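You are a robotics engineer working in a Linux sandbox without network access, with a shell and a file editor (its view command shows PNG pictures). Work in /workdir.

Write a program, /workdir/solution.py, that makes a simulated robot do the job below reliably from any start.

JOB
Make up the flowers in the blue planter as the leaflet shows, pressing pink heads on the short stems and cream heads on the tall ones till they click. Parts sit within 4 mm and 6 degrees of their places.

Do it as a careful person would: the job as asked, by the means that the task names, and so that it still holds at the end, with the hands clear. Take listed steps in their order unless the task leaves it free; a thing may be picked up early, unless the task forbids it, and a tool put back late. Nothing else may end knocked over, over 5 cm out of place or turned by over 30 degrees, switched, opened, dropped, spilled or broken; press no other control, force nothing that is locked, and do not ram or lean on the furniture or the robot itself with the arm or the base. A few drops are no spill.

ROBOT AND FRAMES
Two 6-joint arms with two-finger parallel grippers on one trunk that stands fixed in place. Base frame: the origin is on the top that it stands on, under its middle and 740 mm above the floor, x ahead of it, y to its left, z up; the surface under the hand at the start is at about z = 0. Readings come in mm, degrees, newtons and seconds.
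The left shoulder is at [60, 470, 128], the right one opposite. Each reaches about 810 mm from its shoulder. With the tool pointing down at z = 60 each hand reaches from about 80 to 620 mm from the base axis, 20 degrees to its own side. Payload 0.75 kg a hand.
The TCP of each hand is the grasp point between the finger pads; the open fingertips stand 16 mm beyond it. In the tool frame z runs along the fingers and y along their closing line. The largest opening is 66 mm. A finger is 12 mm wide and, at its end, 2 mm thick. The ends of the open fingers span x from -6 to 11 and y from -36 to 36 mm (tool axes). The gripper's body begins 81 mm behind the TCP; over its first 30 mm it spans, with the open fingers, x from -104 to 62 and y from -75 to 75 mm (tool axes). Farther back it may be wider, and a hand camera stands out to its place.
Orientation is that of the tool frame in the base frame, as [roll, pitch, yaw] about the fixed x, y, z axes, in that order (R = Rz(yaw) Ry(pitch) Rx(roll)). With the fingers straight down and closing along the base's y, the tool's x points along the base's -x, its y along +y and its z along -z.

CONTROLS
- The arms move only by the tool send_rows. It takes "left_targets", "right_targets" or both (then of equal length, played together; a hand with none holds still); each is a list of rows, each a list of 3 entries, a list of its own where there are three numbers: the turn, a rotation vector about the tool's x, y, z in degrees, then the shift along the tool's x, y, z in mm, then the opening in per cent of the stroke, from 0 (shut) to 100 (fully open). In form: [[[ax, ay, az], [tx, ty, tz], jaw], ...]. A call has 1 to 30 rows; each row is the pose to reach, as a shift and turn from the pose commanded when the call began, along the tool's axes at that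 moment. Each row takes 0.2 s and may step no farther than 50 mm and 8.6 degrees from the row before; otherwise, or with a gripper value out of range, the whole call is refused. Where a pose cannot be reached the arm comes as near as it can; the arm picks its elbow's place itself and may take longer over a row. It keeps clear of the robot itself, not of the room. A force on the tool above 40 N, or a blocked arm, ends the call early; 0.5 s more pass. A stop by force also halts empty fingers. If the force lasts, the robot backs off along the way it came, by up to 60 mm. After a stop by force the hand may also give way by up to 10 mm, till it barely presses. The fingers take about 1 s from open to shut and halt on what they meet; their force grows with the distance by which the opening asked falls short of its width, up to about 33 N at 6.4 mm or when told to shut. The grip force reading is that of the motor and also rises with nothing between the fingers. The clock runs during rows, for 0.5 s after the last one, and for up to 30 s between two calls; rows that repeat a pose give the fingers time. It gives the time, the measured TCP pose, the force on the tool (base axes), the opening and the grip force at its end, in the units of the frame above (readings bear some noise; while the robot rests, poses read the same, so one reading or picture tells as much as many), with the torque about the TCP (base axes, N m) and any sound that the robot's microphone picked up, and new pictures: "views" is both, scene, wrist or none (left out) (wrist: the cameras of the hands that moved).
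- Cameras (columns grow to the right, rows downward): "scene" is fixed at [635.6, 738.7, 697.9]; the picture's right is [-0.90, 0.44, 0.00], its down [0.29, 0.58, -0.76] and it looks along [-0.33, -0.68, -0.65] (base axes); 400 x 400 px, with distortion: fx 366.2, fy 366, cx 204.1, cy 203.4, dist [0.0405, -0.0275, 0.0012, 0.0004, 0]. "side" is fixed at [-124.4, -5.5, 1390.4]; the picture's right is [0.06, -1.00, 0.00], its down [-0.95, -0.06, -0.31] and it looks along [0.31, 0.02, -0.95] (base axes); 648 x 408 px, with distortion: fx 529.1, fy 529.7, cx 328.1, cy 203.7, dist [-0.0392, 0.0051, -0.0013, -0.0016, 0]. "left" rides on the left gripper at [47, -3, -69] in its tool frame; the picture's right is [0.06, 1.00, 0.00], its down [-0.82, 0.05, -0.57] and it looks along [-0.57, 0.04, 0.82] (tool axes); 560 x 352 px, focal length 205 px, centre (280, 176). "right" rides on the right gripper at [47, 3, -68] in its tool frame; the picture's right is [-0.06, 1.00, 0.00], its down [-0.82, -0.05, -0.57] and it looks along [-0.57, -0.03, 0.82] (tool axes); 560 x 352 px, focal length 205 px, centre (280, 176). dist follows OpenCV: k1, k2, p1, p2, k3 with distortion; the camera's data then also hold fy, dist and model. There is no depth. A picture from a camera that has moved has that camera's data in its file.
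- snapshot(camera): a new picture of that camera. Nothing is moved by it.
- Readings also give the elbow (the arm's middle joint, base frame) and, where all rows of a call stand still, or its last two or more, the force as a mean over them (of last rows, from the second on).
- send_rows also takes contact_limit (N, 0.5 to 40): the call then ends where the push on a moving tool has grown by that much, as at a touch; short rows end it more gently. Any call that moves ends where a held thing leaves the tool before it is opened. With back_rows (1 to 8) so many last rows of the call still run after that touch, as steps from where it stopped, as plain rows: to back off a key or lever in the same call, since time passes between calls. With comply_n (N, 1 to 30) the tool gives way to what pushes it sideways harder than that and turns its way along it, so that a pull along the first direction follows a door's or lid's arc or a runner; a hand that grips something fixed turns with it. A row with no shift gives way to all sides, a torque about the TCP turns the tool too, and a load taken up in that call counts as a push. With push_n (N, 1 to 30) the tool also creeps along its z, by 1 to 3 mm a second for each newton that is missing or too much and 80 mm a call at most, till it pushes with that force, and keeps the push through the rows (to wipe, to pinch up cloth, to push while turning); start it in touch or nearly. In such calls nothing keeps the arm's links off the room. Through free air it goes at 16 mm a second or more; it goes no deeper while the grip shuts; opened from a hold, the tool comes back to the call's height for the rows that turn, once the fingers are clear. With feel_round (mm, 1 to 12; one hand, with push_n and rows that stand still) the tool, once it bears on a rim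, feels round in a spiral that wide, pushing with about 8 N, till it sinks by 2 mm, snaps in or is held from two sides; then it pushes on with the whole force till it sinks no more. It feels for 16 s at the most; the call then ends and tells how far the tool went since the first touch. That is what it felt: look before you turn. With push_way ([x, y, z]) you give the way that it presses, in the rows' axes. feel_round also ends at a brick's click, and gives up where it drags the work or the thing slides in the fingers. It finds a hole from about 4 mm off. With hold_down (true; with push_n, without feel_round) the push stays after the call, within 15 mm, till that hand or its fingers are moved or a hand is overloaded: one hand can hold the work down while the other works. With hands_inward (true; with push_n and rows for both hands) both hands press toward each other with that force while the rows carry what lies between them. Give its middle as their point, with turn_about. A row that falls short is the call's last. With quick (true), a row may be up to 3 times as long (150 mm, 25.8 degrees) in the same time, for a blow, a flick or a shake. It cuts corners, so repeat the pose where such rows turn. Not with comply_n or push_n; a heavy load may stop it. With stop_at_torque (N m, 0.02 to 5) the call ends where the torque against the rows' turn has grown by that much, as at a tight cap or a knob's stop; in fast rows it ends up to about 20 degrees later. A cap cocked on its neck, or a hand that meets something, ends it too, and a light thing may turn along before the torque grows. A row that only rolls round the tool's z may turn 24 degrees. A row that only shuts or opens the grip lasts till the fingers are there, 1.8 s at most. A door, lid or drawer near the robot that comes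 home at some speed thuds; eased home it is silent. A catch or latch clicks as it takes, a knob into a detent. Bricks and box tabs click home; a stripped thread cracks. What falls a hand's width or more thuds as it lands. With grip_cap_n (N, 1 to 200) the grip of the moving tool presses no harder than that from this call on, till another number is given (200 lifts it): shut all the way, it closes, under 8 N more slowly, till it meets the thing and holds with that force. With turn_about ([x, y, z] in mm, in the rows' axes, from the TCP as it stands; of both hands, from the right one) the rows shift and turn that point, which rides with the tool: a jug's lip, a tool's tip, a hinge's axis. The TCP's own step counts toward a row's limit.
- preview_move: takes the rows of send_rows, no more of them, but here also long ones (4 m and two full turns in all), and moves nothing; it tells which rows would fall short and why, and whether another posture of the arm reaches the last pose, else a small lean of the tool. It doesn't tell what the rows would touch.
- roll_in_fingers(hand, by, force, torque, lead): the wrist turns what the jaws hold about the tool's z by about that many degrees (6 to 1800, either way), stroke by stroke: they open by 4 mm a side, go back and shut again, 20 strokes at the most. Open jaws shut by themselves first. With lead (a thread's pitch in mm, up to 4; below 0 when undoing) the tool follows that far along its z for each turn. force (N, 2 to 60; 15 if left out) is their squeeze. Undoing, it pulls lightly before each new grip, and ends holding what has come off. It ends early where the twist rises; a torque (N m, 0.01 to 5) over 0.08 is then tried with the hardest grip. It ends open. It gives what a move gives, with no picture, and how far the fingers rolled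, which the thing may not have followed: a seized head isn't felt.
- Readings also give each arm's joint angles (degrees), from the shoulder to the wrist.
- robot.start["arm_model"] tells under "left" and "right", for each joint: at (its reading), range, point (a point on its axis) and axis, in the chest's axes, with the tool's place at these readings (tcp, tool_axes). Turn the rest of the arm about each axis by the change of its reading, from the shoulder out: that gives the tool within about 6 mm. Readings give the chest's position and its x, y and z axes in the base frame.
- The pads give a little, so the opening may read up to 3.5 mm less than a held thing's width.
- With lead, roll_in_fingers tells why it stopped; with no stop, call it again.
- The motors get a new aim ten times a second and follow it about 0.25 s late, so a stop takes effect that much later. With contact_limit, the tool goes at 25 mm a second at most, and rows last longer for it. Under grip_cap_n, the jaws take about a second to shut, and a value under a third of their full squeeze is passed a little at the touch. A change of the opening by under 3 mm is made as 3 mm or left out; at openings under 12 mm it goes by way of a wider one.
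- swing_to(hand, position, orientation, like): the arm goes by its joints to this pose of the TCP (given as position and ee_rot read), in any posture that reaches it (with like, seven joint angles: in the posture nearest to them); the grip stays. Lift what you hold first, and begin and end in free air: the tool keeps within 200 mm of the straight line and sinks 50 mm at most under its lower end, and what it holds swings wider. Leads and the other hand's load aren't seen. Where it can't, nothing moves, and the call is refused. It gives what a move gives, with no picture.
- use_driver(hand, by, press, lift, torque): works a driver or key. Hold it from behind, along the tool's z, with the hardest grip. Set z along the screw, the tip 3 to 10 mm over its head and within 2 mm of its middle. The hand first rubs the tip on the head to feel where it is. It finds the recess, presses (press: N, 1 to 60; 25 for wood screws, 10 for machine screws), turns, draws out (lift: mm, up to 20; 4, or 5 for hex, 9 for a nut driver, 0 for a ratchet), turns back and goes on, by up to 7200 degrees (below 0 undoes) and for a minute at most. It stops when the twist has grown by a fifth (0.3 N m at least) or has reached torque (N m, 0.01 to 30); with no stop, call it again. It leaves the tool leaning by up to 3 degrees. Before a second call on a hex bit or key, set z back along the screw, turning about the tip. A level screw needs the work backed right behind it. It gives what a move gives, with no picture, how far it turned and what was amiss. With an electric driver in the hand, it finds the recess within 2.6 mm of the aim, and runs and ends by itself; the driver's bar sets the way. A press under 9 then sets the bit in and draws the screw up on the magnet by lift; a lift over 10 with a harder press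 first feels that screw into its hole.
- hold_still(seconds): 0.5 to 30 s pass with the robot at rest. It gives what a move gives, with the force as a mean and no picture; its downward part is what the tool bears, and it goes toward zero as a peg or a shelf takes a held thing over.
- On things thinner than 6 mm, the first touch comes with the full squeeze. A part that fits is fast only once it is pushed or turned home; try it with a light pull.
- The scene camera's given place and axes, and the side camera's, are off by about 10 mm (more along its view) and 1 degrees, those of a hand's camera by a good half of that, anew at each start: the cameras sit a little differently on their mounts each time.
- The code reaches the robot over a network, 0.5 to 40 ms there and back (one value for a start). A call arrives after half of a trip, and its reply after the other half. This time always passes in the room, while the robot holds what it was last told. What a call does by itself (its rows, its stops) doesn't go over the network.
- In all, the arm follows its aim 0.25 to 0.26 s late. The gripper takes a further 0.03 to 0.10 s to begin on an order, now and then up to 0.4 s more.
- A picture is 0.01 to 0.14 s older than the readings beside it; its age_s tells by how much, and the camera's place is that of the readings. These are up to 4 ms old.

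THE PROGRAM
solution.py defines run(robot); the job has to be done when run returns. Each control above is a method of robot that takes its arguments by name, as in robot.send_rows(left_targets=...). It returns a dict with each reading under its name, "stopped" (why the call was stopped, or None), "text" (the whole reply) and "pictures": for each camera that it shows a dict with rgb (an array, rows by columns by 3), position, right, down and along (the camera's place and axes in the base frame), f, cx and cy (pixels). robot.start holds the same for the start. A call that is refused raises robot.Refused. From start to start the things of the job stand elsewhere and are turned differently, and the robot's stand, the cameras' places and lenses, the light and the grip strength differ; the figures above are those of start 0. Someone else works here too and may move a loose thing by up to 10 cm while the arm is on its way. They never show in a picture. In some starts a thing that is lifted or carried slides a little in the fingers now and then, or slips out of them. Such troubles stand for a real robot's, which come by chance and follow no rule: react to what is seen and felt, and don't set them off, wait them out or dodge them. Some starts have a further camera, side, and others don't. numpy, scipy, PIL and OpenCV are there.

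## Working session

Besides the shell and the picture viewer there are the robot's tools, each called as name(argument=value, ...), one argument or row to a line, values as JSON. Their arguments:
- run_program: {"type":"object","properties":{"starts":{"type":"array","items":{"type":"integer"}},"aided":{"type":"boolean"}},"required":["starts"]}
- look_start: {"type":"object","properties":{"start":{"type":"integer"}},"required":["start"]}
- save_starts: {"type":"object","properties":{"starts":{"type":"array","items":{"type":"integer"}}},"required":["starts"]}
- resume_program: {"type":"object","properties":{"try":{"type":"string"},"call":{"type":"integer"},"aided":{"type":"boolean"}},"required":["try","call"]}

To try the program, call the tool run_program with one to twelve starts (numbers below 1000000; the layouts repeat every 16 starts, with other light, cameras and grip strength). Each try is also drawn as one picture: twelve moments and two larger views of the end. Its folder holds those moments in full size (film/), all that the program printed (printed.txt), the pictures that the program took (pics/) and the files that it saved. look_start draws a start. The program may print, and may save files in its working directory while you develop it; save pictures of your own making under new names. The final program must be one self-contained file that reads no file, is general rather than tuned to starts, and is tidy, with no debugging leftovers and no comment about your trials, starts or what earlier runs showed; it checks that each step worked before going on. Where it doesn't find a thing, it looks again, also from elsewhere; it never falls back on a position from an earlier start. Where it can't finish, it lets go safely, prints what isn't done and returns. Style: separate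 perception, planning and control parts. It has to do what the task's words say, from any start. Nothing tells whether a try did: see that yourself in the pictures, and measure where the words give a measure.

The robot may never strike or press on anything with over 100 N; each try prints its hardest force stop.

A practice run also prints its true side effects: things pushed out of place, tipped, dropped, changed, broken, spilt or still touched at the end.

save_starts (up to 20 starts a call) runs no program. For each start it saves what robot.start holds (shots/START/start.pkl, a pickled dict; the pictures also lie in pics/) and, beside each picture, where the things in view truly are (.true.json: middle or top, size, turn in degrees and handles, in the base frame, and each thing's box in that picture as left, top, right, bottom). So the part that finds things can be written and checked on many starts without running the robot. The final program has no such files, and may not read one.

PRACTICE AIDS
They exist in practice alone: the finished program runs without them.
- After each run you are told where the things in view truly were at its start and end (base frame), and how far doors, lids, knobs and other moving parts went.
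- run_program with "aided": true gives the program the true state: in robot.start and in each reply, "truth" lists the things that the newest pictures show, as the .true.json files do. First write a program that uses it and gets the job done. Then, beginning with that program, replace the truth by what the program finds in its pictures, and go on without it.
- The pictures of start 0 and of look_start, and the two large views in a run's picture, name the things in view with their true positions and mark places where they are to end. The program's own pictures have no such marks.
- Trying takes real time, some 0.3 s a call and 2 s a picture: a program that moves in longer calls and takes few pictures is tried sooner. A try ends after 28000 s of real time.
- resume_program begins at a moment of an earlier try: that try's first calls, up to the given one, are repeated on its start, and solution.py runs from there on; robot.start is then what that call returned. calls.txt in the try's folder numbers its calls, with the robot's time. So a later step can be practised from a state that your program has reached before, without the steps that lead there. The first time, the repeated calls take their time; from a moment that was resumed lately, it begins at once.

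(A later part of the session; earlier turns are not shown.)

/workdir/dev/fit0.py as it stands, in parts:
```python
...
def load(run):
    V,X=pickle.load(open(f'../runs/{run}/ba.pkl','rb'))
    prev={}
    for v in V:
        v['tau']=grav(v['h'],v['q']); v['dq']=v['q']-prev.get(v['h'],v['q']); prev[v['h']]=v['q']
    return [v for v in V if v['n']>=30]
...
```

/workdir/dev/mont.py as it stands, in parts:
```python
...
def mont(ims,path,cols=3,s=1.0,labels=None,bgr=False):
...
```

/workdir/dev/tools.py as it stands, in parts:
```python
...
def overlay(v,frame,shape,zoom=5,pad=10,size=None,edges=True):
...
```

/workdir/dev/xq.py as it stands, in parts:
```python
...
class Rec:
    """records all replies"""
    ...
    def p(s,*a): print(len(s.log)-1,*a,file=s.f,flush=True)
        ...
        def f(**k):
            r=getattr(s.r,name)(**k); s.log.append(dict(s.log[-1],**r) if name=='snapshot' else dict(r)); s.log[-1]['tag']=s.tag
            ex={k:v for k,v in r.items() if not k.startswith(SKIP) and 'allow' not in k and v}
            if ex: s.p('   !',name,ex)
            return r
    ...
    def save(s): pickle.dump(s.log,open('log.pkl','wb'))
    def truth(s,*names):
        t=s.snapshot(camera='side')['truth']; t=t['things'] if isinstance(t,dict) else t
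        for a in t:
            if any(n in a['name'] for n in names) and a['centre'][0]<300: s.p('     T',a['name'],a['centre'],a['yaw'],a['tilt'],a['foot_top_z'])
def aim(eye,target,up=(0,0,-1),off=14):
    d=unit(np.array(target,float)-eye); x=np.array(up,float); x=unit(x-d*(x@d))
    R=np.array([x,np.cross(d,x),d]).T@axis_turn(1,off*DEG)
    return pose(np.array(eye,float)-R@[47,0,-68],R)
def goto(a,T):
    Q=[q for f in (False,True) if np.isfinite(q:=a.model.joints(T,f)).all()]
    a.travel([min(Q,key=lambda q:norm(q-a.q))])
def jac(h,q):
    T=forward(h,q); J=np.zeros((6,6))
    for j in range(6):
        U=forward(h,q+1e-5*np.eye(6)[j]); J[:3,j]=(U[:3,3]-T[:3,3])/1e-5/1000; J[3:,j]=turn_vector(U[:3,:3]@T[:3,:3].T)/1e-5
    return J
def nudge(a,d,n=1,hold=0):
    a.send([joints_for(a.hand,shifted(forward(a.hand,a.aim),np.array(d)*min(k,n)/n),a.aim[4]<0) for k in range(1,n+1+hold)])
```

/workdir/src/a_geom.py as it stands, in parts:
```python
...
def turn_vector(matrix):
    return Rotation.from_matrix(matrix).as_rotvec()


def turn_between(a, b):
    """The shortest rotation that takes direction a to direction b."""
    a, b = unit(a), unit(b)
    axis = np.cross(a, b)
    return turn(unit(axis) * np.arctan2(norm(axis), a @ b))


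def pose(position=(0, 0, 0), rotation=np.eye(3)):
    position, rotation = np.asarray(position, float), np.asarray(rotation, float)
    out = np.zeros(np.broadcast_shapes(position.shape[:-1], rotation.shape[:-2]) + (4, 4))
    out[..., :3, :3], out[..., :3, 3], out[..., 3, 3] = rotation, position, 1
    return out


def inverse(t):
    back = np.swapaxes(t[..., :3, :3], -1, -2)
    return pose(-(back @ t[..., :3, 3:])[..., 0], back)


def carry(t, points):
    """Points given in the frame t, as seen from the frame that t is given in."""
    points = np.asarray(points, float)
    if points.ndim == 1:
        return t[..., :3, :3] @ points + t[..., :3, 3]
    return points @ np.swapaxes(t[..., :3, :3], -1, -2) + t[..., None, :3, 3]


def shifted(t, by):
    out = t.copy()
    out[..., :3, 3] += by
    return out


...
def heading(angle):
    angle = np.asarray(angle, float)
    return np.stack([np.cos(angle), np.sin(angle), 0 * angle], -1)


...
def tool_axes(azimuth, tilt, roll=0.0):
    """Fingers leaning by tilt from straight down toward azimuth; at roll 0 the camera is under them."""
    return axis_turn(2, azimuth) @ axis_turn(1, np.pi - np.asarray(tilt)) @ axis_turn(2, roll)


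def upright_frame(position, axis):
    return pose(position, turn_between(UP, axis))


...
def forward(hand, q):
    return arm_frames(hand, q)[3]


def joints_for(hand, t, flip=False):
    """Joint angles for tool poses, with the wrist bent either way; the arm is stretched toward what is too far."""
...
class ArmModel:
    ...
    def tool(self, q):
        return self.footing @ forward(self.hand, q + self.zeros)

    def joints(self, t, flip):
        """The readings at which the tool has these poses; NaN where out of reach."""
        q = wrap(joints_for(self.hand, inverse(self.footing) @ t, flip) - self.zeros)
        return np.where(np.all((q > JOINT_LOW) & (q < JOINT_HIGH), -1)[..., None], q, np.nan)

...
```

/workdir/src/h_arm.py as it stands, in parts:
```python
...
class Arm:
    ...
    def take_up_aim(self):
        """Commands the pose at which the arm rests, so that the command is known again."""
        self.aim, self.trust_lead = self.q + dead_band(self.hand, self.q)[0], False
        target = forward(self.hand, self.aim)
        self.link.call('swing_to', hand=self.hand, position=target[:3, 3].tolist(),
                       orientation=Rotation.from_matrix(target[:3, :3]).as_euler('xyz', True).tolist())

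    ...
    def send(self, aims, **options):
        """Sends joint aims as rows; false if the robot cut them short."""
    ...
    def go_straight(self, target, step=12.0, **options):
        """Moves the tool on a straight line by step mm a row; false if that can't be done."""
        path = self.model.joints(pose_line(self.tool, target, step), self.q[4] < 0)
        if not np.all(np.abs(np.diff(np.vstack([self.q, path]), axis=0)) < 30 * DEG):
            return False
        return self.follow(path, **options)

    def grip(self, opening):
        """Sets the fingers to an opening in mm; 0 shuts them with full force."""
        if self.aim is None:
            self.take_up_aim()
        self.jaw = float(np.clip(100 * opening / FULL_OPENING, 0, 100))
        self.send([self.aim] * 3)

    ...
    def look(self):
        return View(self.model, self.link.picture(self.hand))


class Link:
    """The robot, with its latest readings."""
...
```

View /workdir/start0/pics/000_side.png

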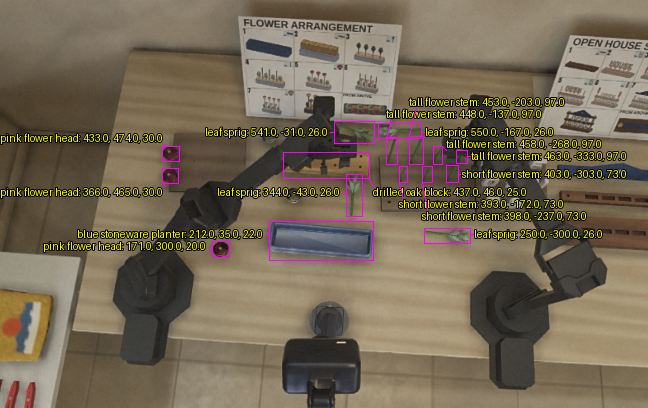

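```bash
cd /workdir; cat dev/pics.py dev/mont.py; cut -c1-220 runs/018_start0/out.txt | head -70; ls runs/018_start0; cat solution.py
```

```text
import sys,pickle
from mont import *
L=pickle.load(open(f'/workdir/runs/{sys.argv[1]}/log.pkl','rb'))
tags=sys.argv[2].split(','); cols=int(sys.argv[3]) if len(sys.argv)>3 else 3; s=float(sys.argv[4]) if len(sys.argv)>4 else .9
ims=[];lab=[]
for i,l in enumerate(L):
    for h,p in (l.get('pictures') or {}).items():
        if h in('left','right') and (l['tag'] in tags or tags==['all']) and i: ims.append(p['rgb']);lab.append(f"{i} {l['tag']} {h}")
if len(sys.argv)>5: k=eval('slice(%s)'%sys.argv[5]); ims=ims[k];lab=lab[k]
mont(ims,'/workdir/v/a.png',cols,s,lab)
import cv2,numpy as np
def mont(ims,path,cols=3,s=1.0,labels=None,bgr=False):
    o=[]
    for i,im in enumerate(ims):
        if isinstance(im,str): im=cv2.imread(im)
        elif im.ndim==2: im=cv2.cvtColor(im.astype(np.uint8),cv2.COLOR_GRAY2BGR)
        elif not bgr: im=np.ascontiguousarray(im[:,:,::-1])
        if s!=1: im=cv2.resize(im,None,fx=s,fy=s,interpolation=cv2.INTER_CUBIC if s>1 else cv2.INTER_AREA)
        im=im.copy()
        if labels: cv2.putText(im,str(labels[i]),(3,14),0,0.5,(0,255,255),1)
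        o.append(im)
    h=max(i.shape[0] for i in o);w=max(i.shape[1] for i in o)
    o=[cv2.copyMakeBorder(i,0,h-i.shape[0],0,w-i.shape[1],0) for i in o]
    while len(o)%cols:o.append(o[0]*0)
    cv2.imwrite(path,np.vstack([np.hstack(o[i:i+cols]) for i in range(0,len(o),cols)]))
6 pre [-0.47  1.53 -0.68] [-0.22 -0.08 -0.02] F [1.9, -2.6, 0.7] w 66.0 174.6
7 15 [-0.89  1.66  2.54] [-0.3  -0.47  0.07] F [0.7, 0.5, 2.0] w 66.0 176.7
8 at [-0.76  0.47 -2.78] [0.17 0.16 0.12] F [0.5, 0.4, 1.3] w 66.0 178.1
9 at [-1.19  1.83 -2.33] [ 0.78  0.33 -0.42] F [0.5, -1.5, -4.0] w 66.0 178.8
10 head [176.02 298.14   2.27] 0.81613857
11 shut [-0.39  1.15 -1.09] [ 0.57  0.24 -0.2 ] F [0.94, -0.77, -1.35] w 41.1 180.4
12 up [-0.66  0.6  -0.64] [ 0.52  0.19 -0.41] F [0.7, -0.1, -4.0] w 41.1 181.8
13 up [ 0.22  2.3  -0.46] [ 0.21 -0.22  0.44] F [-1.7, 1.4, -3.1] w 41.1 184.3
15 20 [ 0.98 -1.85 -0.24] [-0.02  0.01  0.21] F [-0.1, 0.1, 1.9] w 41.1 188.6
17 m20 held [ 6.68  0.41 26.61] [-0.26 -0.03 -0.97] 0.75 peg [198.77  29.14 143.32] 0.99 socket-peg [ 2.58 -2.21 21.28] 0.07
18 14 [-0.67 -0.05 -1.77] [ 0.06 -0.07 -0.21] F [1.8, -4.6, 0.5] w 41.1 190.0
19 10 [ 0.27  0.49 -1.86] [-0.18  0.07  0.25] F [0.1, -2.4, 0.6] w 41.1 190.7
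20 7 [0.48 1.28 1.01] [ 0.04  0.02 -0.03] F [-1.7, 3.5, -1.7] w 41.1 191.5
22 m7 held [ 6.75  0.6  26.57] [-0.26 -0.03 -0.97] 0.79 peg [198.52  29.4  143.73] 0.93 socket-peg [0.87 1.18 7.62] 0.05
23 5 [-1.09 -0.81  0.35] [-0.04 -0.32 -0.22] F [-0.3, -0.2, 1.7] w 41.1 192.4
24 3.5 [-1.55 -0.94 -0.36] [-0.08  0.17 -0.24] F [-0.3, 0.1, 1.1] w 41.1 193.1
25 2 [ 1.28  0.32 -0.47] [ 0.   -0.11  0.03] F [0.5, -1.8, 1.9] w 41.1 193.9
27 m2 held [ 6.79  0.61 26.55] [-0.26 -0.03 -0.97] 0.82 peg [198.58  29.54 143.56] 0.91 socket-peg [1.27 0.23 1.71] 0.03
28 0 [ 1.24 -0.71  0.77] [-0.44 -0.11  0.21] F [2.3, -2.3, 6.6] w 41.1 194.9
30 m0 held [ 6.96  0.55 26.48] [-0.27 -0.03 -0.96] 0.78 peg [197.11  27.84 142.59] 0.9 socket-peg [2.64 0.93 1.76] 0.05
31 -2 [ 2.54 -0.38  1.61] [-0.35 -0.34  0.18] F [1.3, -0.8, 10.9] w 41.1 196.0
33 m-2 held [ 6.8   0.32 26.39] [-0.26 -0.03 -0.96] 0.75 peg [197.38  26.04 142.35] 0.88 socket-peg [2.26 1.06 1.99] 0.04
34 -4 [0.34 1.06 1.79] [-0.82 -0.61 -0.19] F [-0.8, 5.6, 6.6] w 41.1 197.3
36 m-4 held [ 6.57  0.22 26.35] [-0.25 -0.02 -0.97] 0.71 peg [195.94  25.38 141.24] 0.9 socket-peg [2.04 1.1  3.01] 0.05
37 -7 [1.15 0.45 2.88] [-1.09 -0.44  0.11] F [-0.3, 8.0, 13.5] w 41.1 198.9
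39 m-7 held [ 6.71  0.3  26.27] [-0.26 -0.03 -0.97] 0.73 peg [195.24  24.49 140.49] 0.9 socket-peg [2.09 1.01 3.67] 0.05
40 -10 [ 2.55 -1.7   3.27] [-1.68 -0.71  0.21] F [0.2, 7.0, 23.8] w 41.1 200.6
42 m-10 held [ 8.78 -0.03 25.56] [-0.36 -0.02 -0.93] 0.63 peg [194.88  23.68 140.18] 0.92 socket-peg [2.25 0.28 3.69] 0.03
43      T short flower stem [195.0, 29.0, 74.0] -35.0 3 [7.0, 142.0]
43      T pink flower head [196.0, 24.0, 161.0] 155.0 7 [138.0, 184.0]
44 push 8 [-0.34 -1.15  3.57] [ 5.93  2.36 -0.23] F [-0.01, 5.29, 13.91] w 41.1 203.4
45      T short flower stem [193.0, 30.0, 75.0] -40.0 4 [7.0, 142.0]
45      T pink flower head [193.0, 25.0, 161.0] 155.0 10 [137.0, 186.0]
47 push 12 [ 0.97 -1.69 -0.09] [ 4.54  1.76 -0.06] F [1.34, -0.83, 10.58] w 41.1 206.7
48      T short flower stem [195.0, 29.0, 75.0] -45.0 3 [7.0, 142.0]
48      T pink flower head [194.0, 24.0, 158.0] 155.0 8 [134.0, 181.0]
50 push 16 [ 2.8  -1.88 -0.48] [2.39 0.93 0.02] F [0.8, 1.54, 13.79] w 41.1 210.1
51      T short flower stem [196.0, 29.0, 75.0] -45.0 3 [7.0, 142.0]
51      T pink flower head [196.0, 23.0, 157.0] 155.0 9 [133.0, 181.0]
53 push 20 [ 5.32 -3.65 -1.39] [-0.5  -0.22  0.14] F [0.71, 2.34, 15.84] w 41.0 213.4
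54      T short flower stem [197.0, 29.0, 74.0] -44.0 3 [7.0, 142.0]
54      T pink flower head [199.0, 22.0, 156.0] 156.0 14 [130.0, 183.0]
56 push 25 [ 9.46 -5.5  -2.34] [-4.12 -1.77  0.17] F [0.09, 5.39, 18.75] w 40.9 216.8
57      T short flower stem [198.0, 28.0, 74.0] -43.0 4 [7.0, 142.0]
57      T pink flower head [203.0, 20.0, 156.0] 156.0 16 [129.0, 183.0]
59 push 30 [13.49 -8.11 -3.64] [-8.39 -3.56  0.18] F [-1.01, 8.64, 21.11] w 40.8 220.2
60      T short flower stem [200.0, 27.0, 74.0] -41.0 6 [7.0, 141.0]
60      T pink flower head [207.0, 17.0, 156.0] 157.0 18 [127.0, 184.0]
62 end held [12.17  0.62 23.55] [-0.5  -0.08 -0.86] 0.41 peg [201.98  23.84 140.78] 0.36 socket-peg [ 7.47 -8.25 -3.71] 0.06
65      T short flower stem [201.0, 28.0, 84.0] -40.0 5 [17.0, 151.0]
65      T pink flower head [208.0, 20.0, 165.0] 158.0 17 [137.0, 193.0]
69      T short flower stem [197.0, 30.0, 75.0] 2.0 0 [8.0, 142.0]
69      T pink flower head [200.0, 28.0, 157.0] -159.0 9 [133.0, 182.0]
calls.txt
film
film.png
log.pkl
m_end.png
m_m-10.png
m_m-2.png
m_m-4.png
m_m-7.png
m_m0.png
m_m2.png
m_m20.png
m_m7.png
out.txt
pics
printed.txt
solution.py
import sys; sys.path.insert(0,'/workdir/dev')
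from xq import *
def run(robot):
    x=Rec(robot)
    try: go(x)
    finally: x.save()
def go(x):
    E=pickle.load(open('/workdir/runs/015_start0/cal.pkl','rb'))[0]; link=Link(x); rng=np.random.default_rng(0)
    L,R=Arm(link,E['left']),Arm(link,E['right'])
    for a in(L,R): a.travel([a.q-np.array([0,14,-4,0,0,0])*DEG])
    R.travel([np.array([0,-30,100,0,90,0])*DEG])
    KP=np.array([43,265,227,78,37,10.4]); data=[]
    L.grip(0)
    for az,tilt,roll in((-70,15,0),(-10,35,30),(-110,30,-40)):
        T=pose([100,150,14],tool_axes(az*DEG,tilt*DEG,roll*DEG))
        goto(L,shifted(T,[0,0,220])); L.go_straight(shifted(T,[0,0,25])); L.go_straight(shifted(T,[0,0,12]),3)
        for k in range(12):
            nudge(L,[0,0,-1.2],1,1); f=link.reply['left_force']; x.p('touch',round(L.tool[2,3],1),f)
            if f[2]>6.5: break
        a0=L.aim.copy(); t0=L.tool
        for F in ((0,0,4),(0,0,8),(0,0,14),(0,0,20),(5,0,20),(-5,0,20),(0,5,20),(0,-5,20),(0,0,14),(0,0,4)):
            a=a0+jac('left',L.q)[:3].T@(-np.array(F))/KP
            if not L.send([(a+L.aim)/2,a,a,a,a]): break
            r=link.reply; f=r.get('left_mean force',r['left_force'])
            x.p(F,f,L.tool[:3,3]-t0[:3,3],turn_vector(L.tool[:3,:3]@t0[:3,:3].T)/DEG); data.append(np.r_[(a-L.q),jac('left',L.q)[:3].T@-np.array(f)])
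        L.go_straight(shifted(T,[0,0,220]))
    np.save('kp.npy',data)
    for P in (pose([200,40,170],tool_axes(-72*DEG,15*DEG)),pose([180,-80,215],tool_axes(-60*DEG,45*DEG)),pose([290,250,215],tool_axes(-100*DEG,25*DEG,90*DEG))):
        for gain,hold,dith in ((.6,0,0),(1,2,0),(.8,1,1)):
            for rep in range(2):
                T=shifted(P,np.r_[rng.normal(0,3,2),0]); goto(L,shifted(T,[0,0,80])); L.go_straight(shifted(T,[0,0,24]),8); o=[]
                for k,g in enumerate((20,16,13,10,8,6,4,2,0)):
                    if k==3: T=shifted(T,np.r_[rng.normal(0,.8,2),0])
                    e=T[:3,3]+g*UP-L.tool[:3,3]; d=np.r_[gain*e[:2],min(e[2],0)]
                    if dith:
                        u=heading(L.q[0]+np.pi/2); c=forward('left',L.aim)
                        L.send([joints_for('left',shifted(c,d*s+u*w),L.aim[4]<0) for s,w in((.2,2),(.4,-1.7),(.6,1.2),(.8,-.7),(1,0),(1,0))])
                    else: nudge(L,d,1,hold)
                    e=L.tool[:3,3]-T[:3,3]-g*UP; o.append([e@heading(L.q[0]),e@heading(L.q[0]+np.pi/2),e[2]])
                o=np.array(o).T; x.p(gain,hold,dith,'rad',o[0].round(1),'tan',o[1].round(1),'z',o[2].round(0))
```

```bash
cd /workdir; cat > solution.py <<'EOF'
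import sys; sys.path.insert(0,'/workdir/dev')
from xq import *
def run(robot):
    x=Rec(robot)
    try: go(x)
    finally: x.save()
KP=np.array([145,250,400,55,113,30.])
def go(x):
    E=pickle.load(open('/workdir/runs/015_start0/cal.pkl','rb'))[0]; link=Link(x)
    L,R=Arm(link,E['left']),Arm(link,E['right']); O=np.array([3,-2,1.5])
    def err(T,tag): x.p(tag,L.tool[:3,3]-T[:3,3],turn_vector(L.tool[:3,:3]@T[:3,:3].T)/DEG,'F',link.reply.get('left_mean force',link.reply['left_force']),'w',L.opening,link.reply['clock'])
    def stair(T,gaps,tag):
        for g in gaps:
            e=T[:3,3]+g*UP-L.tool[:3,3]; nudge(L,np.r_[.6*e[:2],np.clip(e[2],-3,0)]); err(T,f'{tag} {g}')
    top=np.array([197,31,142])+O
    R.go_straight(shifted(R.tool,[0,-30,80])); L.go_straight(shifted(L.tool,[0,60,120]))
    R.jaw=L.jaw=100; goto(R,aim(top+[110,-110,10],top+[0,0,-5]))
    base=np.array([176.4,298.7,1.5])
    T=pose(base+[0,0,26],tool_axes(-90*DEG,15*DEG)); T=T@pose([-3,0,-4])
    goto(L,shifted(T,[0,0,110])); L.go_straight(shifted(T,[0,0,15])); stair(T,(11,8,5,2,0),'pick')
    x.tag='at'; f=Fit(SHAPES['pink head'],pose(base),[L.look()],[3,3,1,.1,.1,.1]).run(5); x.p('head',f.frame[:3,3],f.agreement)
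    L.grip(0); err(T,'shut'); held=inverse(L.tool)@f.frame
    U=shifted(T,[0,0,200]); L.go_straight(shifted(T,[0,0,20]),7); L.go_straight(U,20)
    Rg=tool_axes(-72*DEG,15*DEG); held[:3,:3]=turn_between(UP,held[:3,2])
    stem=pose(top-134*UP); carrier=lambda v:E['left'].tool(v.joints['left'])
    def target(gap):
        RR=turn_between(Rg@held[:3,2],UP)@Rg
        return pose(carry(stem,[0,0,134])+gap*UP-RR@held[:3,3],RR)
    def socket(): return carry(L.tool@held,[0,0,0])-carry(stem,[0,0,134])
    def down(gaps):
        for g in gaps:
            e=g*UP-socket(); nudge(L,np.r_[.6*e[:2],np.clip(e[2],-3,0)]); x.p(' gap',g,socket(),link.reply['left_force'])
    goto(L,target(60)); L.go_straight(target(24),8); err(target(24),'24')
    def measure(tag,reach):
        nonlocal held,stem
        x.tag=tag; V=[L.look(),R.look()]; t=time.process_time()
        a=Fit(SHAPES['pink head'],held,V,[2,2,2,4,4,.1],pivot=[0,0,26],axes=held[:3,:3],carrier=carrier).run(reach)
        b=Fit(SHAPES['short stem'],stem,V,[1,1,2,2,2,.1],pivot=[0,0,30],above=62).run(reach)
        held,stem=a.frame,b.frame
        x.p(tag,'held',held[:3,3],held[:3,2],round(a.agreement,2),'peg',carry(stem,[0,0,134]),round(b.agreement,2),'socket-peg',socket(),round(time.process_time()-t,2))
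        mont([overlay(v,F,S,size=380) for v in V for F,S in ((carrier(v)@held,SHAPES['pink head']),(stem,SHAPES['short stem'][1:]))],f'm_{tag}.png',4)
    measure('m24',6)
    down((20,17,14,11)); measure('m11',3)
    down((8.5,6.5,4.5,3)); measure('m3',2)
    for k in range(6):
        nudge(L,np.r_[-.4*socket()[:2],-2],1,1); x.p(' in',socket(),link.reply['left_force']); measure(f'in{k}',2)
        if link.reply['left_force'][2]>7: break
    x.truth('pink','short')
    a0=L.aim.copy(); t0=L.tool
    for F in (4,8,12,16,20,24,28,32,36,40,45):
        a=a0+jac('left',L.q)[:3].T@(-F*UP)/KP
        ok=L.send([(a+L.aim)/2,a,a,a]); r=link.reply; f=r.get('left_mean force',r['left_force'])
        x.p(F,f,L.tool[:3,3]-t0[:3,3],turn_vector(L.tool[:3,:3]@t0[:3,:3].T)/DEG,socket()); x.truth('pink')
        if 'click' in r['text'].lower() or not ok: x.p([l for l in r['text'].split('\n') if 'click' in l.lower()]); break
    measure('end',3)
    if L.aim is not None: L.send([a0,a0])
    L.go_straight(shifted(L.tool,[0,0,15]),4); x.truth('pink','short'); L.go_straight(shifted(L.tool,[0,0,-14]),4)
    L.grip(60); L.go_straight(shifted(L.tool,[0,0,60]),8); x.truth('pink','short'); x.tag='done'; L.look(); R.look()
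EOF
```

```text
(no output)
```

resume_program(
  try="012_start0",
  call=95,
  aided=true,
)

```text
start 0: the program ran to its end; ended at 219 s after 72 calls; force stops 1, the hardest at 40 N; side effects: none; picture: runs/021_start0/film.png
truly, at the start (base frame, mm): blue stoneware planter middle [212.0, 35.0, 22.0], turned -92.0 degrees; drilled oak block middle [437.0, 46.0, 25.0], turned -91.0 degrees; leaf sprig middle [250.0, -300.0, 26.0], turned 5.0 degrees; leaf sprig middle [344.0, -43.0, 26.0], turned 87.0 degrees; leaf sprig middle [541.0, -31.0, 26.0], turned -13.0 degrees; leaf sprig middle [550.0, -167.0, 26.0], turned -177.0 degrees; short flower stem middle [393.0, -172.0, 73.0], turned -86.0 degrees; short flower stem middle [398.0, -237.0, 73.0], turned -86.0 degrees; short flower stem middle [403.0, -303.0, 73.0], turned -86.0 degrees; tall flower stem middle [448.0, -137.0, 97.0], turned -86.0 degrees; tall flower stem middle [453.0, -203.0, 97.0], turned -86.0 degrees; tall flower stem middle [458.0, -268.0, 97.0], turned -86.0 degrees; tall flower stem middle [463.0, -333.0, 97.0], turned -86.0 degrees; pink flower head middle [171.0, 300.0, 20.0], turned 136.0 degrees; pink flower head middle [366.0, 465.0, 30.0], turned 89.0 degrees; pink flower head middle [433.0, 474.0, 30.0], turned 81.0 degrees
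truly, at the end (base frame, mm): blue stoneware planter middle [213.0, 32.0, 22.0], turned -91.0 degrees; drilled oak block middle [213.0, 31.0, 33.0], turned -91.0 degrees; leaf sprig middle [194.0, -74.0, 69.0], turned 123.0 degrees; leaf sprig middle [344.0, -31.0, 26.0], turned 88.0 degrees; leaf sprig middle [541.0, -31.0, 26.0], turned -13.0 degrees; leaf sprig middle [550.0, -167.0, 26.0], turned -177.0 degrees; short flower stem middle [196.0, 30.0, 75.0], turned -36.0 degrees; short flower stem middle [398.0, -237.0, 73.0], turned -86.0 degrees; short flower stem middle [403.0, -303.0, 73.0], turned -86.0 degrees; tall flower stem middle [448.0, -137.0, 97.0], turned -86.0 degrees; tall flower stem middle [453.0, -203.0, 97.0], turned -86.0 degrees; tall flower stem middle [458.0, -268.0, 97.0], turned -86.0 degrees; tall flower stem middle [463.0, -333.0, 97.0], turned -86.0 degrees; pink flower head middle [192.0, 19.0, 158.0], turned 153.0 degrees; pink flower head middle [366.0, 465.0, 30.0], turned 89.0 degrees; pink flower head middle [433.0, 474.0, 30.0], turned 81.0 degrees
```

```bash
cd /workdir; cut -c1-220 runs/021_start0/out.txt; cd runs/021_start0; python -c "
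import sys; sys.path.insert(0,'/workdir/dev')
from mont import mont
mont(['m_m3.png','m_in1.png','m_in3.png' if __import__('os').path.exists('m_in3.png') else 'm_in0.png','m_end.png'],'/workdir/v/a.png',1,0.7)"
```

```text
8 pick 11 [-0.25 -0.08 13.29] [-0.29 -0.37  0.25] F [1.6, -0.7, 2.8] w 66.0 177.4
9 pick 8 [-0.12 -0.8  10.78] [-0.39 -0.47  0.27] F [0.1, 0.5, 2.7] w 66.0 178.1
10 pick 5 [-0.17 -0.81  7.73] [-0.28 -0.39 -0.04] F [-0.6, 0.2, 3.2] w 66.0 178.9
11 pick 2 [-0.23 -0.63  5.  ] [-0.28 -0.49 -0.02] F [0.3, -0.2, 2.5] w 66.0 179.6
12 pick 0 [ 0.37 -0.7   1.65] [-0.35 -0.4   0.06] F [-0.4, 0.5, 2.3] w 66.0 180.3
13 head [176.59 298.53   2.45] 0.85915965
14 shut [ 0.36 -0.71  1.36] [-0.36 -0.49  0.09] F [-0.16, 0.99, 6.72] w 41.2 182.0
18 24 [ 0.93 -1.93  3.14] [-0.57 -0.26 -0.07] F [0.2, 0.3, 2.0] w 41.2 189.8
20 m24 held [10.5   0.09 29.31] [-0.27 -0.01 -0.96] 0.78 peg [198.92  29.01 143.48] 0.99 socket-peg [ 2.67 -2.13 27.15] 0.08
21  gap 20 [ 2.2  -0.86 21.92] [0.2, -1.2, 1.4]
22  gap 17 [ 0.37 -0.37 17.51] [0.7, -1.7, 1.6]
23  gap 14 [ 0.38 -0.66 15.02] [0.7, -1.4, 1.7]
24  gap 11 [ 0.18 -0.05 11.7 ] [-0.3, -1.4, 2.3]
26 m11 held [10.57  0.28 29.4 ] [-0.27 -0.02 -0.96] 0.81 peg [198.49  29.26 143.62] 0.96 socket-peg [ 0.77 -0.2  11.45] 0.06
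27  gap 8.5 [0.37 0.89 7.03] [1.5, -1.2, 1.3]
28  gap 6.5 [0.25 1.04 6.73] [0.6, -0.5, 1.4]
29  gap 4.5 [0.68 0.34 6.64] [-0.4, 1.2, 1.2]
30  gap 3 [ 0.21 -0.63  5.36] [-0.1, -0.9, 1.1]
32 m3 held [10.5   0.21 29.51] [-0.27 -0.02 -0.96] 0.8 peg [198.73  29.05 143.81] 0.92 socket-peg [-0.06 -0.54  5.09] 0.04
33  in [-0.26 -0.28  2.69] [-0.2, -1.4, 1.4]
35 in0 held [10.54  0.26 29.51] [-0.27 -0.02 -0.96] 0.82 peg [198.55  29.36 143.63] 0.91 socket-peg [-0.05 -0.53  2.86] 0.04
36  in [-0.04 -0.56  0.95] [0.3, -0.7, 1.9]
38 in1 held [10.63  0.1  29.48] [-0.28 -0.01 -0.96] 0.81 peg [198.72  28.98 142.94] 0.86 socket-peg [-0.39 -0.14  1.65] 0.03
39  in [-0.26 -1.05  1.17] [-0.3, -0.7, 5.4]
41 in2 held [10.7   0.15 29.2 ] [-0.28 -0.01 -0.96] 0.83 peg [199.35  28.93 142.51] 0.88 socket-peg [-0.89 -0.84  1.84] 0.03
42  in [-0.63 -2.3   1.67] [0.4, -2.4, 9.7]
44 in3 held [10.43  0.09 29.38] [-0.27 -0.01 -0.96] 0.81 peg [199.46  27.63 142.19] 0.89 socket-peg [-0.71 -1.32  1.9 ] 0.03
45      T short flower stem [198.0, 30.0, 75.0] -34.0 1 [8.0, 142.0]
45      T pink flower head [197.0, 28.0, 162.0] 154.0 1 [141.0, 182.0]
46 4 [1.11, -3.06, 13.95] [-0.02 -0.01 -0.21] [ 0.08 -0.27 -0.02] [-0.58 -1.28  1.69]
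47      T pink flower head [197.0, 28.0, 162.0] 154.0 1 [141.0, 182.0]
48 8 [0.42, -2.06, 17.15] [-0.13  0.39 -0.21] [ 0.1  -0.36  0.01] [-0.64 -0.87  1.69]
49      T pink flower head [197.0, 29.0, 162.0] 154.0 1 [141.0, 182.0]
50 12 [0.96, -0.98, 18.31] [-0.13  0.29 -0.21] [ 0.1  -0.36  0.01] [-0.64 -0.97  1.69]
51      T pink flower head [197.0, 28.0, 162.0] 154.0 1 [141.0, 182.0]
52 16 [0.23, -0.27, 22.79] [-1.11  0.4  -0.21] [ 0.1   0.03 -0.  ] [-1.84 -0.87  1.69]
53      T pink flower head [196.0, 29.0, 162.0] 154.0 1 [141.0, 182.0]
54 20 [0.2, -0.49, 25.62] [-0.82  0.89 -0.33] [ 0.27 -0.22 -0.02] [-1.41 -0.28  1.58]
55      T pink flower head [196.0, 29.0, 162.0] 154.0 1 [141.0, 182.0]
56 24 [1.18, -1.91, 31.16] [-0.82  1.09 -0.33] [ 0.27 -0.22 -0.02] [-1.41 -0.08  1.57]
57      T pink flower head [196.0, 29.0, 161.0] 154.0 0 [141.0, 182.0]
58 28 [0.88, -3.15, 35.87] [-0.72  0.89 -0.42] [ 0.17 -0.24 -0.02] [-1.3  -0.33  1.48]
59      T pink flower head [196.0, 29.0, 161.0] 154.0 0 [141.0, 182.0]
60    ! send_rows {'stopped': 'stopped in row 4 (left hand): the force on the tool passed its limit at 40 N (the readings are from after the stop); the commanded pose is now the measured one'}
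60 32 [1.09, -3.43, 39.26] [-0.53  0.1   0.01] [-0.09 -0.42 -0.19] [-1.   -1.27  1.91]
61      T pink flower head [196.0, 28.0, 162.0] 154.0 1 [141.0, 182.0]
61 []
63 end held [10.55  0.26 29.19] [-0.28 -0.02 -0.96] 0.78 peg [199.13  27.65 141.55] 0.89 socket-peg [-0.56 -1.06  2.71] 0.05
66      T short flower stem [197.0, 31.0, 75.0] -35.0 0 [8.0, 142.0]
66      T pink flower head [196.0, 29.0, 176.0] 154.0 1 [156.0, 196.0]
70      T short flower stem [196.0, 30.0, 75.0] -36.0 1 [8.0, 142.0]
70      T pink flower head [192.0, 19.0, 158.0] 153.0 33 [129.0, 187.0]
```

View /workdir/v/a.png

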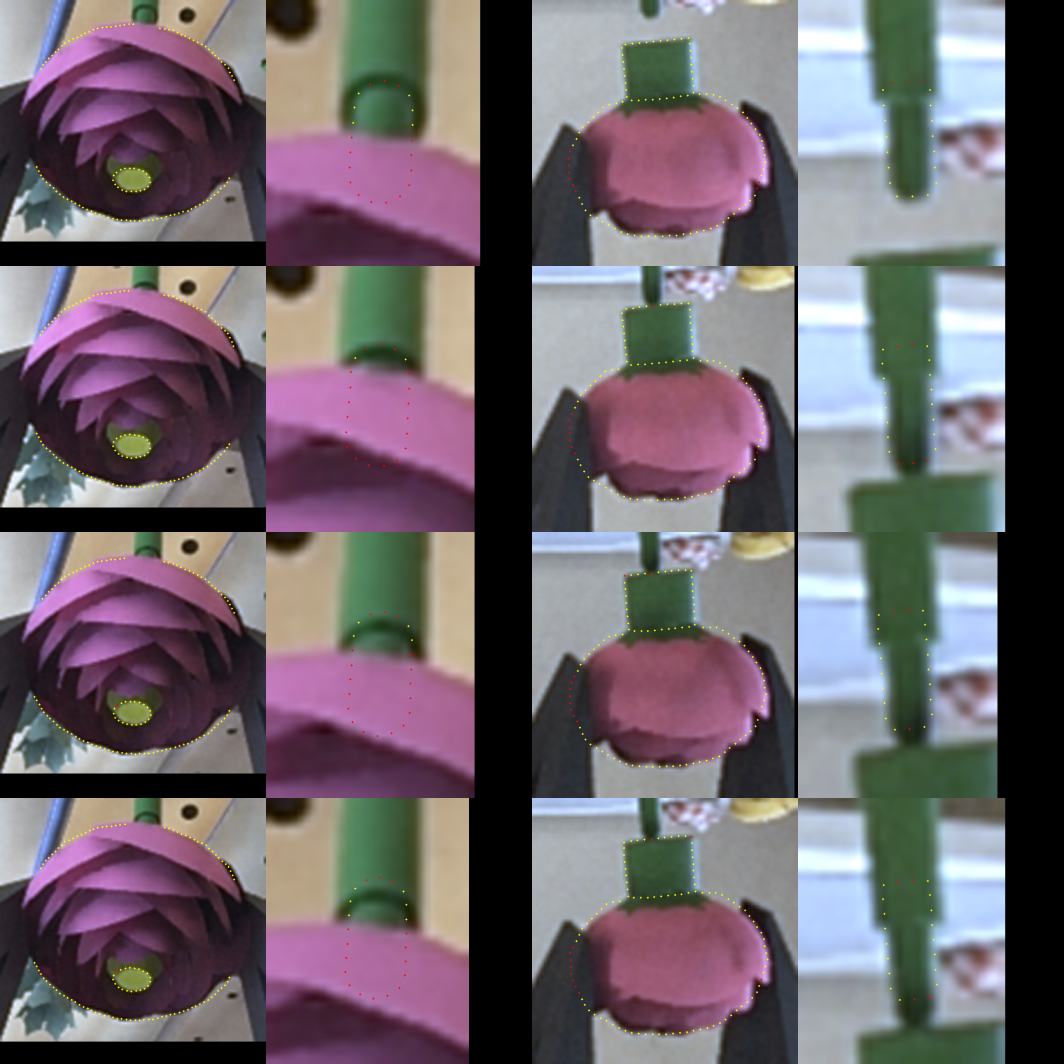

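```bash
cd /workdir; cat > dev/headx.py <<'EOF'
from xq import *
KP=np.array([145,250,400,55,113,30.])
class H:
    def __init__(s,x,n=26):
        s.x=x; s.E=E=pickle.load(open('/workdir/runs/015_start0/cal.pkl','rb'))[0]; s.link=Link(x)
        s.L,s.R=Arm(s.link,E['left']),Arm(s.link,E['right']); s.L.jaw=0
        s.held=upright_frame([10.5,.2,29.5],[-.27,-.02,-.96]); s.stem=pose([198.6,29.2,143.7-134]); s.carrier=lambda v:E['left'].tool(v.joints['left'])
        s.L.take_up_aim(); s.R0=s.L.tool[:3,:3]
    def socket(s): return carry(s.L.tool@s.held,[0,0,0])-carry(s.stem,[0,0,134])
    @property
    def F(s): return np.array(s.link.reply.get('left_mean force',s.link.reply['left_force']))
    def measure(s,tag,reach=2,keep=True,pic=False):
        s.x.tag=tag; V=[s.L.look(),s.R.look()]
        a=Fit(SHAPES['pink head'],s.held,V,[2,2,2,4,4,.1],pivot=[0,0,26],axes=s.held[:3,:3],carrier=s.carrier).run(reach)
        b=Fit(SHAPES['short stem'],s.stem,V,[.5,.5,.3 if not keep else 2,2,2,.1],pivot=[0,0,30],above=62).run(reach if keep else 5)
        off=carry(s.L.tool@a.frame,[0,0,0])-carry(b.frame,[0,0,134])
        s.x.p('   M',tag,'off',off,'peg',carry(b.frame,[0,0,134]),'head tilt',(s.L.tool@a.frame)[:2,2]/DEG,round(a.agreement,2),round(b.agreement,2))
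        if pic: mont([overlay(v,F,S,size=380) for v in V for F,S in ((s.carrier(v)@a.frame,SHAPES['pink head']),(b.frame,SHAPES['short stem'][1:]))],f'm_{tag}.png',4)
        s.held=a.frame
        if keep: s.stem=b.frame
    def down(s,gaps,off=(0,0)):
        for g in gaps:
            e=np.r_[off,g]-s.socket(); nudge(s.L,np.r_[.6*e[:2],np.clip(e[2],-3,0)])
    def back(s,gap=18):
        RR=turn_between(s.R0@s.held[:3,2],UP)@s.R0
        s.L.go_straight(shifted(s.L.tool,[0,0,12]),4)
        s.L.go_straight(pose(carry(s.stem,[0,0,134])+(gap+10)*UP-RR@s.held[:3,3],RR),5)
        s.L.go_straight(pose(carry(s.stem,[0,0,134])+gap*UP-RR@s.held[:3,3],RR),4)
    def circle(s,radii,force,per=8):
        L=s.L; c=forward('left',L.aim); way=c[:3,:3].T@-UP
        aims=[joints_for('left',shifted(c,r*heading(k*2*np.pi/per)),L.aim[4]<0) for k,r in enumerate(radii)]
        L.send(aims,push_n=force,push_way=way.tolist()); L.aim=None
EOF
cat > solution.py <<'EOF'
import sys; sys.path.insert(0,'/workdir/dev')
from headx import *
def run(robot):
    x=Rec(robot)
    try: go(x)
    finally: x.save()
def go(x):
    h=H(x); L=h.L; rng=np.random.default_rng(1)
    for k in range(10):
        off=[0,0] if k<4 else rng.normal(0,.8,2)
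        h.back(); h.measure(f'h{k}',3); h.down((14,11,8,5.5,3.5),off)
        for j in range(7):
            nudge(L,[0,0,-1.5],1,1); x.p(k,'in',h.socket(),h.F)
            if h.F[2]>5 or h.socket()[2]<-2: break
        h.measure(f't{k}',keep=False,pic=True)
        if h.socket()[2]>-.5:
            h.circle([1.5,3]+[4.5]*14+[3,1.5,0,0],4); x.p(k,'circled',h.socket(),h.F); h.measure(f'c{k}',keep=False,pic=True)
        x.truth('pink','short')
EOF
```

```text
(no output)
```

resume_program(
  try="021_start0",
  call=121,
  aided=true,
)

```text
start 0: the program ran to its end; ended at 351 s after 204 calls; force stops 0; side effects: fl pink0 is still touched; picture: runs/022_start0/film.png
truly, at the start (base frame, mm): blue stoneware planter middle [212.0, 35.0, 22.0], turned -92.0 degrees; drilled oak block middle [437.0, 46.0, 25.0], turned -91.0 degrees; leaf sprig middle [250.0, -300.0, 26.0], turned 5.0 degrees; leaf sprig middle [344.0, -43.0, 26.0], turned 87.0 degrees; leaf sprig middle [541.0, -31.0, 26.0], turned -13.0 degrees; leaf sprig middle [550.0, -167.0, 26.0], turned -177.0 degrees; short flower stem middle [393.0, -172.0, 73.0], turned -86.0 degrees; short flower stem middle [398.0, -237.0, 73.0], turned -86.0 degrees; short flower stem middle [403.0, -303.0, 73.0], turned -86.0 degrees; tall flower stem middle [448.0, -137.0, 97.0], turned -86.0 degrees; tall flower stem middle [453.0, -203.0, 97.0], turned -86.0 degrees; tall flower stem middle [458.0, -268.0, 97.0], turned -86.0 degrees; tall flower stem middle [463.0, -333.0, 97.0], turned -86.0 degrees; pink flower head middle [171.0, 300.0, 20.0], turned 136.0 degrees; pink flower head middle [366.0, 465.0, 30.0], turned 89.0 degrees; pink flower head middle [433.0, 474.0, 30.0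], turned 81.0 degrees
truly, at the end (base frame, mm): blue stoneware planter middle [213.0, 31.0, 22.0], turned -91.0 degrees; drilled oak block middle [213.0, 30.0, 33.0], turned -91.0 degrees; leaf sprig middle [194.0, -75.0, 69.0], turned 123.0 degrees; leaf sprig middle [344.0, -31.0, 26.0], turned 88.0 degrees; leaf sprig middle [541.0, -31.0, 26.0], turned -13.0 degrees; leaf sprig middle [550.0, -167.0, 26.0], turned -177.0 degrees; short flower stem middle [198.0, 29.0, 75.0], turned -46.0 degrees; short flower stem middle [398.0, -237.0, 73.0], turned -86.0 degrees; short flower stem middle [403.0, -303.0, 73.0], turned -86.0 degrees; tall flower stem middle [448.0, -137.0, 97.0], turned -86.0 degrees; tall flower stem middle [453.0, -203.0, 97.0], turned -86.0 degrees; tall flower stem middle [458.0, -268.0, 97.0], turned -86.0 degrees; tall flower stem middle [463.0, -333.0, 97.0], turned -86.0 degrees; pink flower head middle [201.0, 25.0, 157.0], turned 156.0 degrees; pink flower head middle [366.0, 465.0, 30.0], turned 89.0 degrees; pink flower head middle [433.0, 474.0, 30.0], turned 81.0 degrees
```

```bash
cd /workdir; cut -c1-200 runs/022_start0/out.txt | sed 's/flower //' | head -120
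```

```text
6    M h0 off [ 0.45  0.51 17.58] peg [198.69  29.35 143.64] head tilt [ 0.46 -0.07] 0.79 0.99
12 0 in [-0.28  0.18  4.88] [ 0.7 -0.7  1.9]
13 0 in [-0.17  0.06  3.28] [0.5 0.5 1. ]
14 0 in [-0.15 -0.01  1.99] [ 0.3 -0.6  1.6]
15 0 in [-1.15 -0.65 -0.22] [-1.2  2.1  2.2]
16 0 in [-1.25 -0.75 -0.42] [ 0.7 -0.3  3.5]
17 0 in [-0.94 -1.5  -0.71] [ 0.3 -1.   5.2]
19    M t0 off [-0.27  1.07 -0.58] peg [197.87  26.96 143.55] head tilt [0.86 0.03] 0.79 0.84
20      T short stem [196.0, 30.0, 75.0] -35.0 1 [8.0, 142.0]
20      T pink head [196.0, 30.0, 160.0] 154.0 2 [139.0, 181.0]
25    M h1 off [-0.42  0.92 19.99] peg [197.77  28.3  144.46] head tilt [-0.35  0.56] 0.81 0.88
31 1 in [ 0.03 -0.13  9.74] [ 0.7 -3.2  1. ]
32 1 in [ 0.27 -0.64  9.35] [ 0.8 -3.6  1.3]
33 1 in [ 0.17 -0.36  7.85] [ 1.7 -3.6  1.4]
34 1 in [ 0.28 -0.27  7.15] [ 0.1 -2.8  1.1]
35 1 in [ 0.07 -0.38  6.25] [ 0.4 -1.7  1.4]
36 1 in [ 0.19 -0.64  5.75] [-0.1 -2.   1.6]
37 1 in [ 0.63 -1.06  4.57] [ 0.2 -2.8  1.8]
39    M t1 off [-0.16  0.78  4.49] peg [198.55  26.17 144.38] head tilt [-0.67  2.03] 0.79 0.89
40 1 circled [ 2.31 -2.51 -4.61] [-0.8  1.2  8.5]
42    M c1 off [-0.37  1.11 -4.48] peg [200.36  24.47 144.37] head tilt [-0.74  3.58] 0.79 0.79
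43      T short stem [197.0, 30.0, 75.0] -36.0 2 [8.0, 142.0]
43      T pink head [198.0, 29.0, 158.0] 154.0 4 [136.0, 180.0]
49    M h2 off [ 0.13  0.46 18.33] peg [197.3   28.63 145.45] head tilt [-0.47 -0.86] 0.82 0.86
55 2 in [0.04 0.79 2.21] [ 0.5 -0.5  1.9]
56 2 in [0.36 0.32 1.42] [ 1.1 -1.   1.8]
57 2 in [ 0.26  0.4  -0.19] [0.5 0.  1.5]
58 2 in [ 0.04  1.06 -3.3 ] [0.7 0.5 1.6]
60    M t2 off [ 0.07  0.72 -3.19] peg [196.89  29.02 145.43] head tilt [ 0.11 -1.05] 0.76 0.8
61      T short stem [196.0, 31.0, 76.0] -36.0 1 [9.0, 143.0]
61      T pink head [196.0, 31.0, 160.0] 154.0 1 [139.0, 180.0]
66    M h3 off [-0.04  0.32 18.23] peg [197.24  29.35 146.27] head tilt [-0.63  0.38] 0.82 0.87
72 3 in [0.39 0.24 6.06] [ 1.2 -4.1  1.1]
73 3 in [0.31 0.18 5.26] [ 1.  -2.5  1.2]
74 3 in [0.41 0.37 4.26] [ 1.3 -4.9  0.8]
75 3 in [0.47 0.41 3.26] [ 0.6 -2.7  1.3]
76 3 in [ 0.59 -0.04  2.77] [ 0.2 -2.7  1.4]
77 3 in [ 0.5  -0.01  1.68] [ 1.4 -3.5  1.7]
78 3 in [ 0.5  -0.23  0.18] [ 1.3 -2.7  1.1]
80    M t3 off [-0.3   1.28  0.3 ] peg [197.68  27.77 146.25] head tilt [-0.39  1.58] 0.8 0.85
81 3 circled [ 1.32 -1.79 -6.09] [ 0.4 -0.3 10. ]
83    M c3 off [-0.58  1.76 -6.13] peg [199.09  25.26 146.2 ] head tilt [-0.55  4.  ] 0.77 0.77
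84      T short stem [197.0, 30.0, 75.0] -36.0 1 [8.0, 142.0]
84      T pink head [197.0, 30.0, 158.0] 154.0 4 [136.0, 180.0]
90    M h4 off [-0.5   1.05 19.69] peg [197.98  26.92 146.51] head tilt [-0.44  0.03] 0.81 0.86
96 4 in [-0.67  0.94  3.14] [ 0.2 -0.2  2.8]
97 4 in [-0.72  1.03  1.44] [ 0.1 -0.2  2.4]
98 4 in [-0.62  0.8  -0.56] [ 0.4 -1.1  2.4]
99 4 in [-0.82  1.18 -1.76] [ 0.2 -1.6  1.6]
100 4 in [-0.71  1.46 -3.27] [-0.8 -0.8  1.7]
102    M t4 off [-0.11  0.97 -3.37] peg [197.42  27.55 146.5 ] head tilt [-0.03 -0.79] 0.81 0.8
103      T short stem [196.0, 31.0, 77.0] -36.0 1 [10.0, 144.0]
103      T pink head [196.0, 30.0, 160.0] 155.0 1 [140.0, 181.0]
108    M h5 off [-0.92  0.97 22.29] peg [198.63  25.57 146.78] head tilt [0.04 0.58] 0.78 0.86
114 5 in [ 0.89 -1.05  6.29] [0.1 0.5 4.6]
115 5 in [ 0.69 -0.97  4.89] [0.6 0.7 3. ]
116 5 in [ 0.79 -0.74  2.88] [0.7 0.4 2.7]
117 5 in [ 0.81 -0.81  1.79] [-0.3  1.1  5.2]
119    M t5 off [-0.21  1.14  1.99] peg [199.78  23.89 146.67] head tilt [-0.29  0.44] 0.78 0.86
120 5 circled [ 2.43 -0.85 -6.83] [-0.1  5.1  6.7]
122    M c5 off [-0.57  1.71 -6.67] peg [200.99  23.89 146.69] head tilt [ 0.97 -1.56] 0.76 0.74
123      T short stem [198.0, 29.0, 75.0] -42.0 3 [8.0, 142.0]
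123      T pink head [199.0, 26.0, 157.0] 154.0 2 [137.0, 178.0]
129    M h6 off [-0.1   0.6  17.69] peg [197.7   25.24 147.65] head tilt [ 0.12 -0.67] 0.76 0.86
135 6 in [0.75 0.4  6.4 ] [ 0.6 -1.7  3.1]
136 6 in [0.76 0.58 5.1 ] [-0.1 -2.2  2.1]
137 6 in [0.87 0.77 4.  ] [ 1.2 -1.9  2.2]
138 6 in [0.68 0.81 3.2 ] [ 0.7 -2.2  2.6]
139 6 in [ 0.36  1.76 -0.22] [ 0.  -1.3  0.9]
140 6 in [ 0.79  1.7  -0.82] [ 0.  -1.3  1.6]
141 6 in [ 1.02  1.2  -1.  ] [-0.2 -1.5  2.5]
143    M t6 off [-0.3   1.42 -0.97] peg [198.92  24.99 147.63] head tilt [-0.14  0.15] 0.75 0.86
144      T short stem [197.0, 29.0, 81.0] -42.0 2 [14.0, 148.0]
144      T pink head [197.0, 28.0, 164.0] 155.0 2 [143.0, 185.0]
149    M h7 off [-0.51  0.59 17.8 ] peg [198.47  24.6  148.7 ] head tilt [0.14 0.17] 0.74 0.87
155 7 in [0.4  1.03 2.76] [0.2 0.  3.9]
156 7 in [0.31 1.31 1.25] [0.2 0.4 3.5]
157 7 in [ 0.31  1.48 -0.75] [0.5 0.3 3.4]
158 7 in [ 0.41  1.37 -1.85] [0.7 0.3 4.4]
159 7 in [ 0.21  1.45 -3.15] [-0.1  0.2  3.9]
161    M t7 off [-0.23  1.43 -3.26] peg [198.88  24.78 148.72] head tilt [-0.09 -0.48] 0.76 0.84
162      T short stem [197.0, 29.0, 80.0] -42.0 2 [13.0, 147.0]
162      T pink head [197.0, 27.0, 163.0] 155.0 2 [142.0, 183.0]
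167    M h8 off [-0.32  0.07 22.47] peg [199.28  23.69 149.61] head tilt [0.08 0.79] 0.72 0.87
173 8 in [-0.01 -0.03  7.07] [1.3 0.1 3.2]
174 8 in [-0.21  0.05  5.87] [-0.3  0.7  3.6]
175 8 in [0.12 0.18 4.77] [-0.7  1.1  3.9]
176 8 in [ 0.42 -0.03  3.97] [0.3 1.  4.4]
177 8 in [0.33 0.25 2.47] [-0.3  0.4  5.1]
179    M t8 off [-0.05  1.08  2.65] peg [199.54  23.16 149.6 ] head tilt [-0.15  0.86] 0.75 0.89
180 8 circled [ 2.96  0.38 -9.97] [-0.2  2.3  9.9]
182    M c8 off [-0.4   1.74 -9.78] peg [201.82  23.76 149.61] head tilt [ 1.4  -2.09] 0.71 0.73
183      T short stem [198.0, 29.0, 75.0] -44.0 3 [7.0, 142.0]
183      T pink head [201.0, 26.0, 157.0] 156.0 3 [136.0, 178.0]
189    M h9 off [-0.2   0.27 19.07] peg [199.41  22.99 150.43] head tilt [ 0.87 -0.49] 0.73 0.87
195 9 in [-0.19  1.05  3.67] [0.3 0.1 4.4]
196 9 in [0.12 1.23 2.47] [ 0.  -0.2  4.2]
197 9 in [0.03 1.07 1.68] [0.  0.9 3.8]
198 9 in [ 0.18  1.06 -0.33] [1.  0.8 5.8]
200    M t9 off [-0.12  1.01 -0.23] peg [199.75  23.27 150.43] head tilt [ 0.66 -0.18] 0.73 0.9
201 9 circled [  2.9    0.89 -11.04] [0.1 2.3 7.9]
203    M c9 off [ -0.61   1.81 -10.91] peg [202.12  23.4  150.45] head tilt [ 2.55 -3.47] 0.72 0.74
204      T short stem [198.0, 29.0, 75.0] -46.0 3 [8.0, 142.0]
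204      T pink head [201.0, 25.0, 157.0] 156.0 4 [135.0, 179.0]
```

```bash
cd /workdir; cat > solution.py <<'EOF'
import sys; sys.path.insert(0,'/workdir/dev')
from headx import *
def run(robot):
    x=Rec(robot)
    try: go(x)
    finally: x.save()
def go(x):
    h=H(x); L=h.L; link=h.link
    for j in range(5):
        x.p('in',h.socket(),h.F)
        if h.F[2]>6: break
        nudge(L,[0,0,-1.5],1,1)
    a0=L.aim.copy(); t0=L.tool
    for F in (4,8,12,16,20,24,28,32,36,40,45,50,55,60):
        a=a0+jac('left',L.q)[:3].T@(-F*UP)/KP
        ok=L.send([(a+L.aim)/2,a,a,a]); r=link.reply; f=r.get('left_mean force',r['left_force'])
        x.p(F,f,L.tool[:3,3]-t0[:3,3],turn_vector(L.tool[:3,:3]@t0[:3,:3].T)/DEG,h.socket()); x.truth('pink')
        if 'click' in r['text'].lower() or not ok: x.p([l for l in r['text'].split('\n') if 'click' in l.lower()]); break
    h.measure('end',3,keep=False,pic=True)
    if L.aim is not None: L.send([a0,a0])
    L.grip(60); L.go_straight(shifted(L.tool,[0,0,60]),8); x.truth('pink','short'); x.tag='done'; L.look(); h.R.look()
EOF
```

```text
(no output)
```

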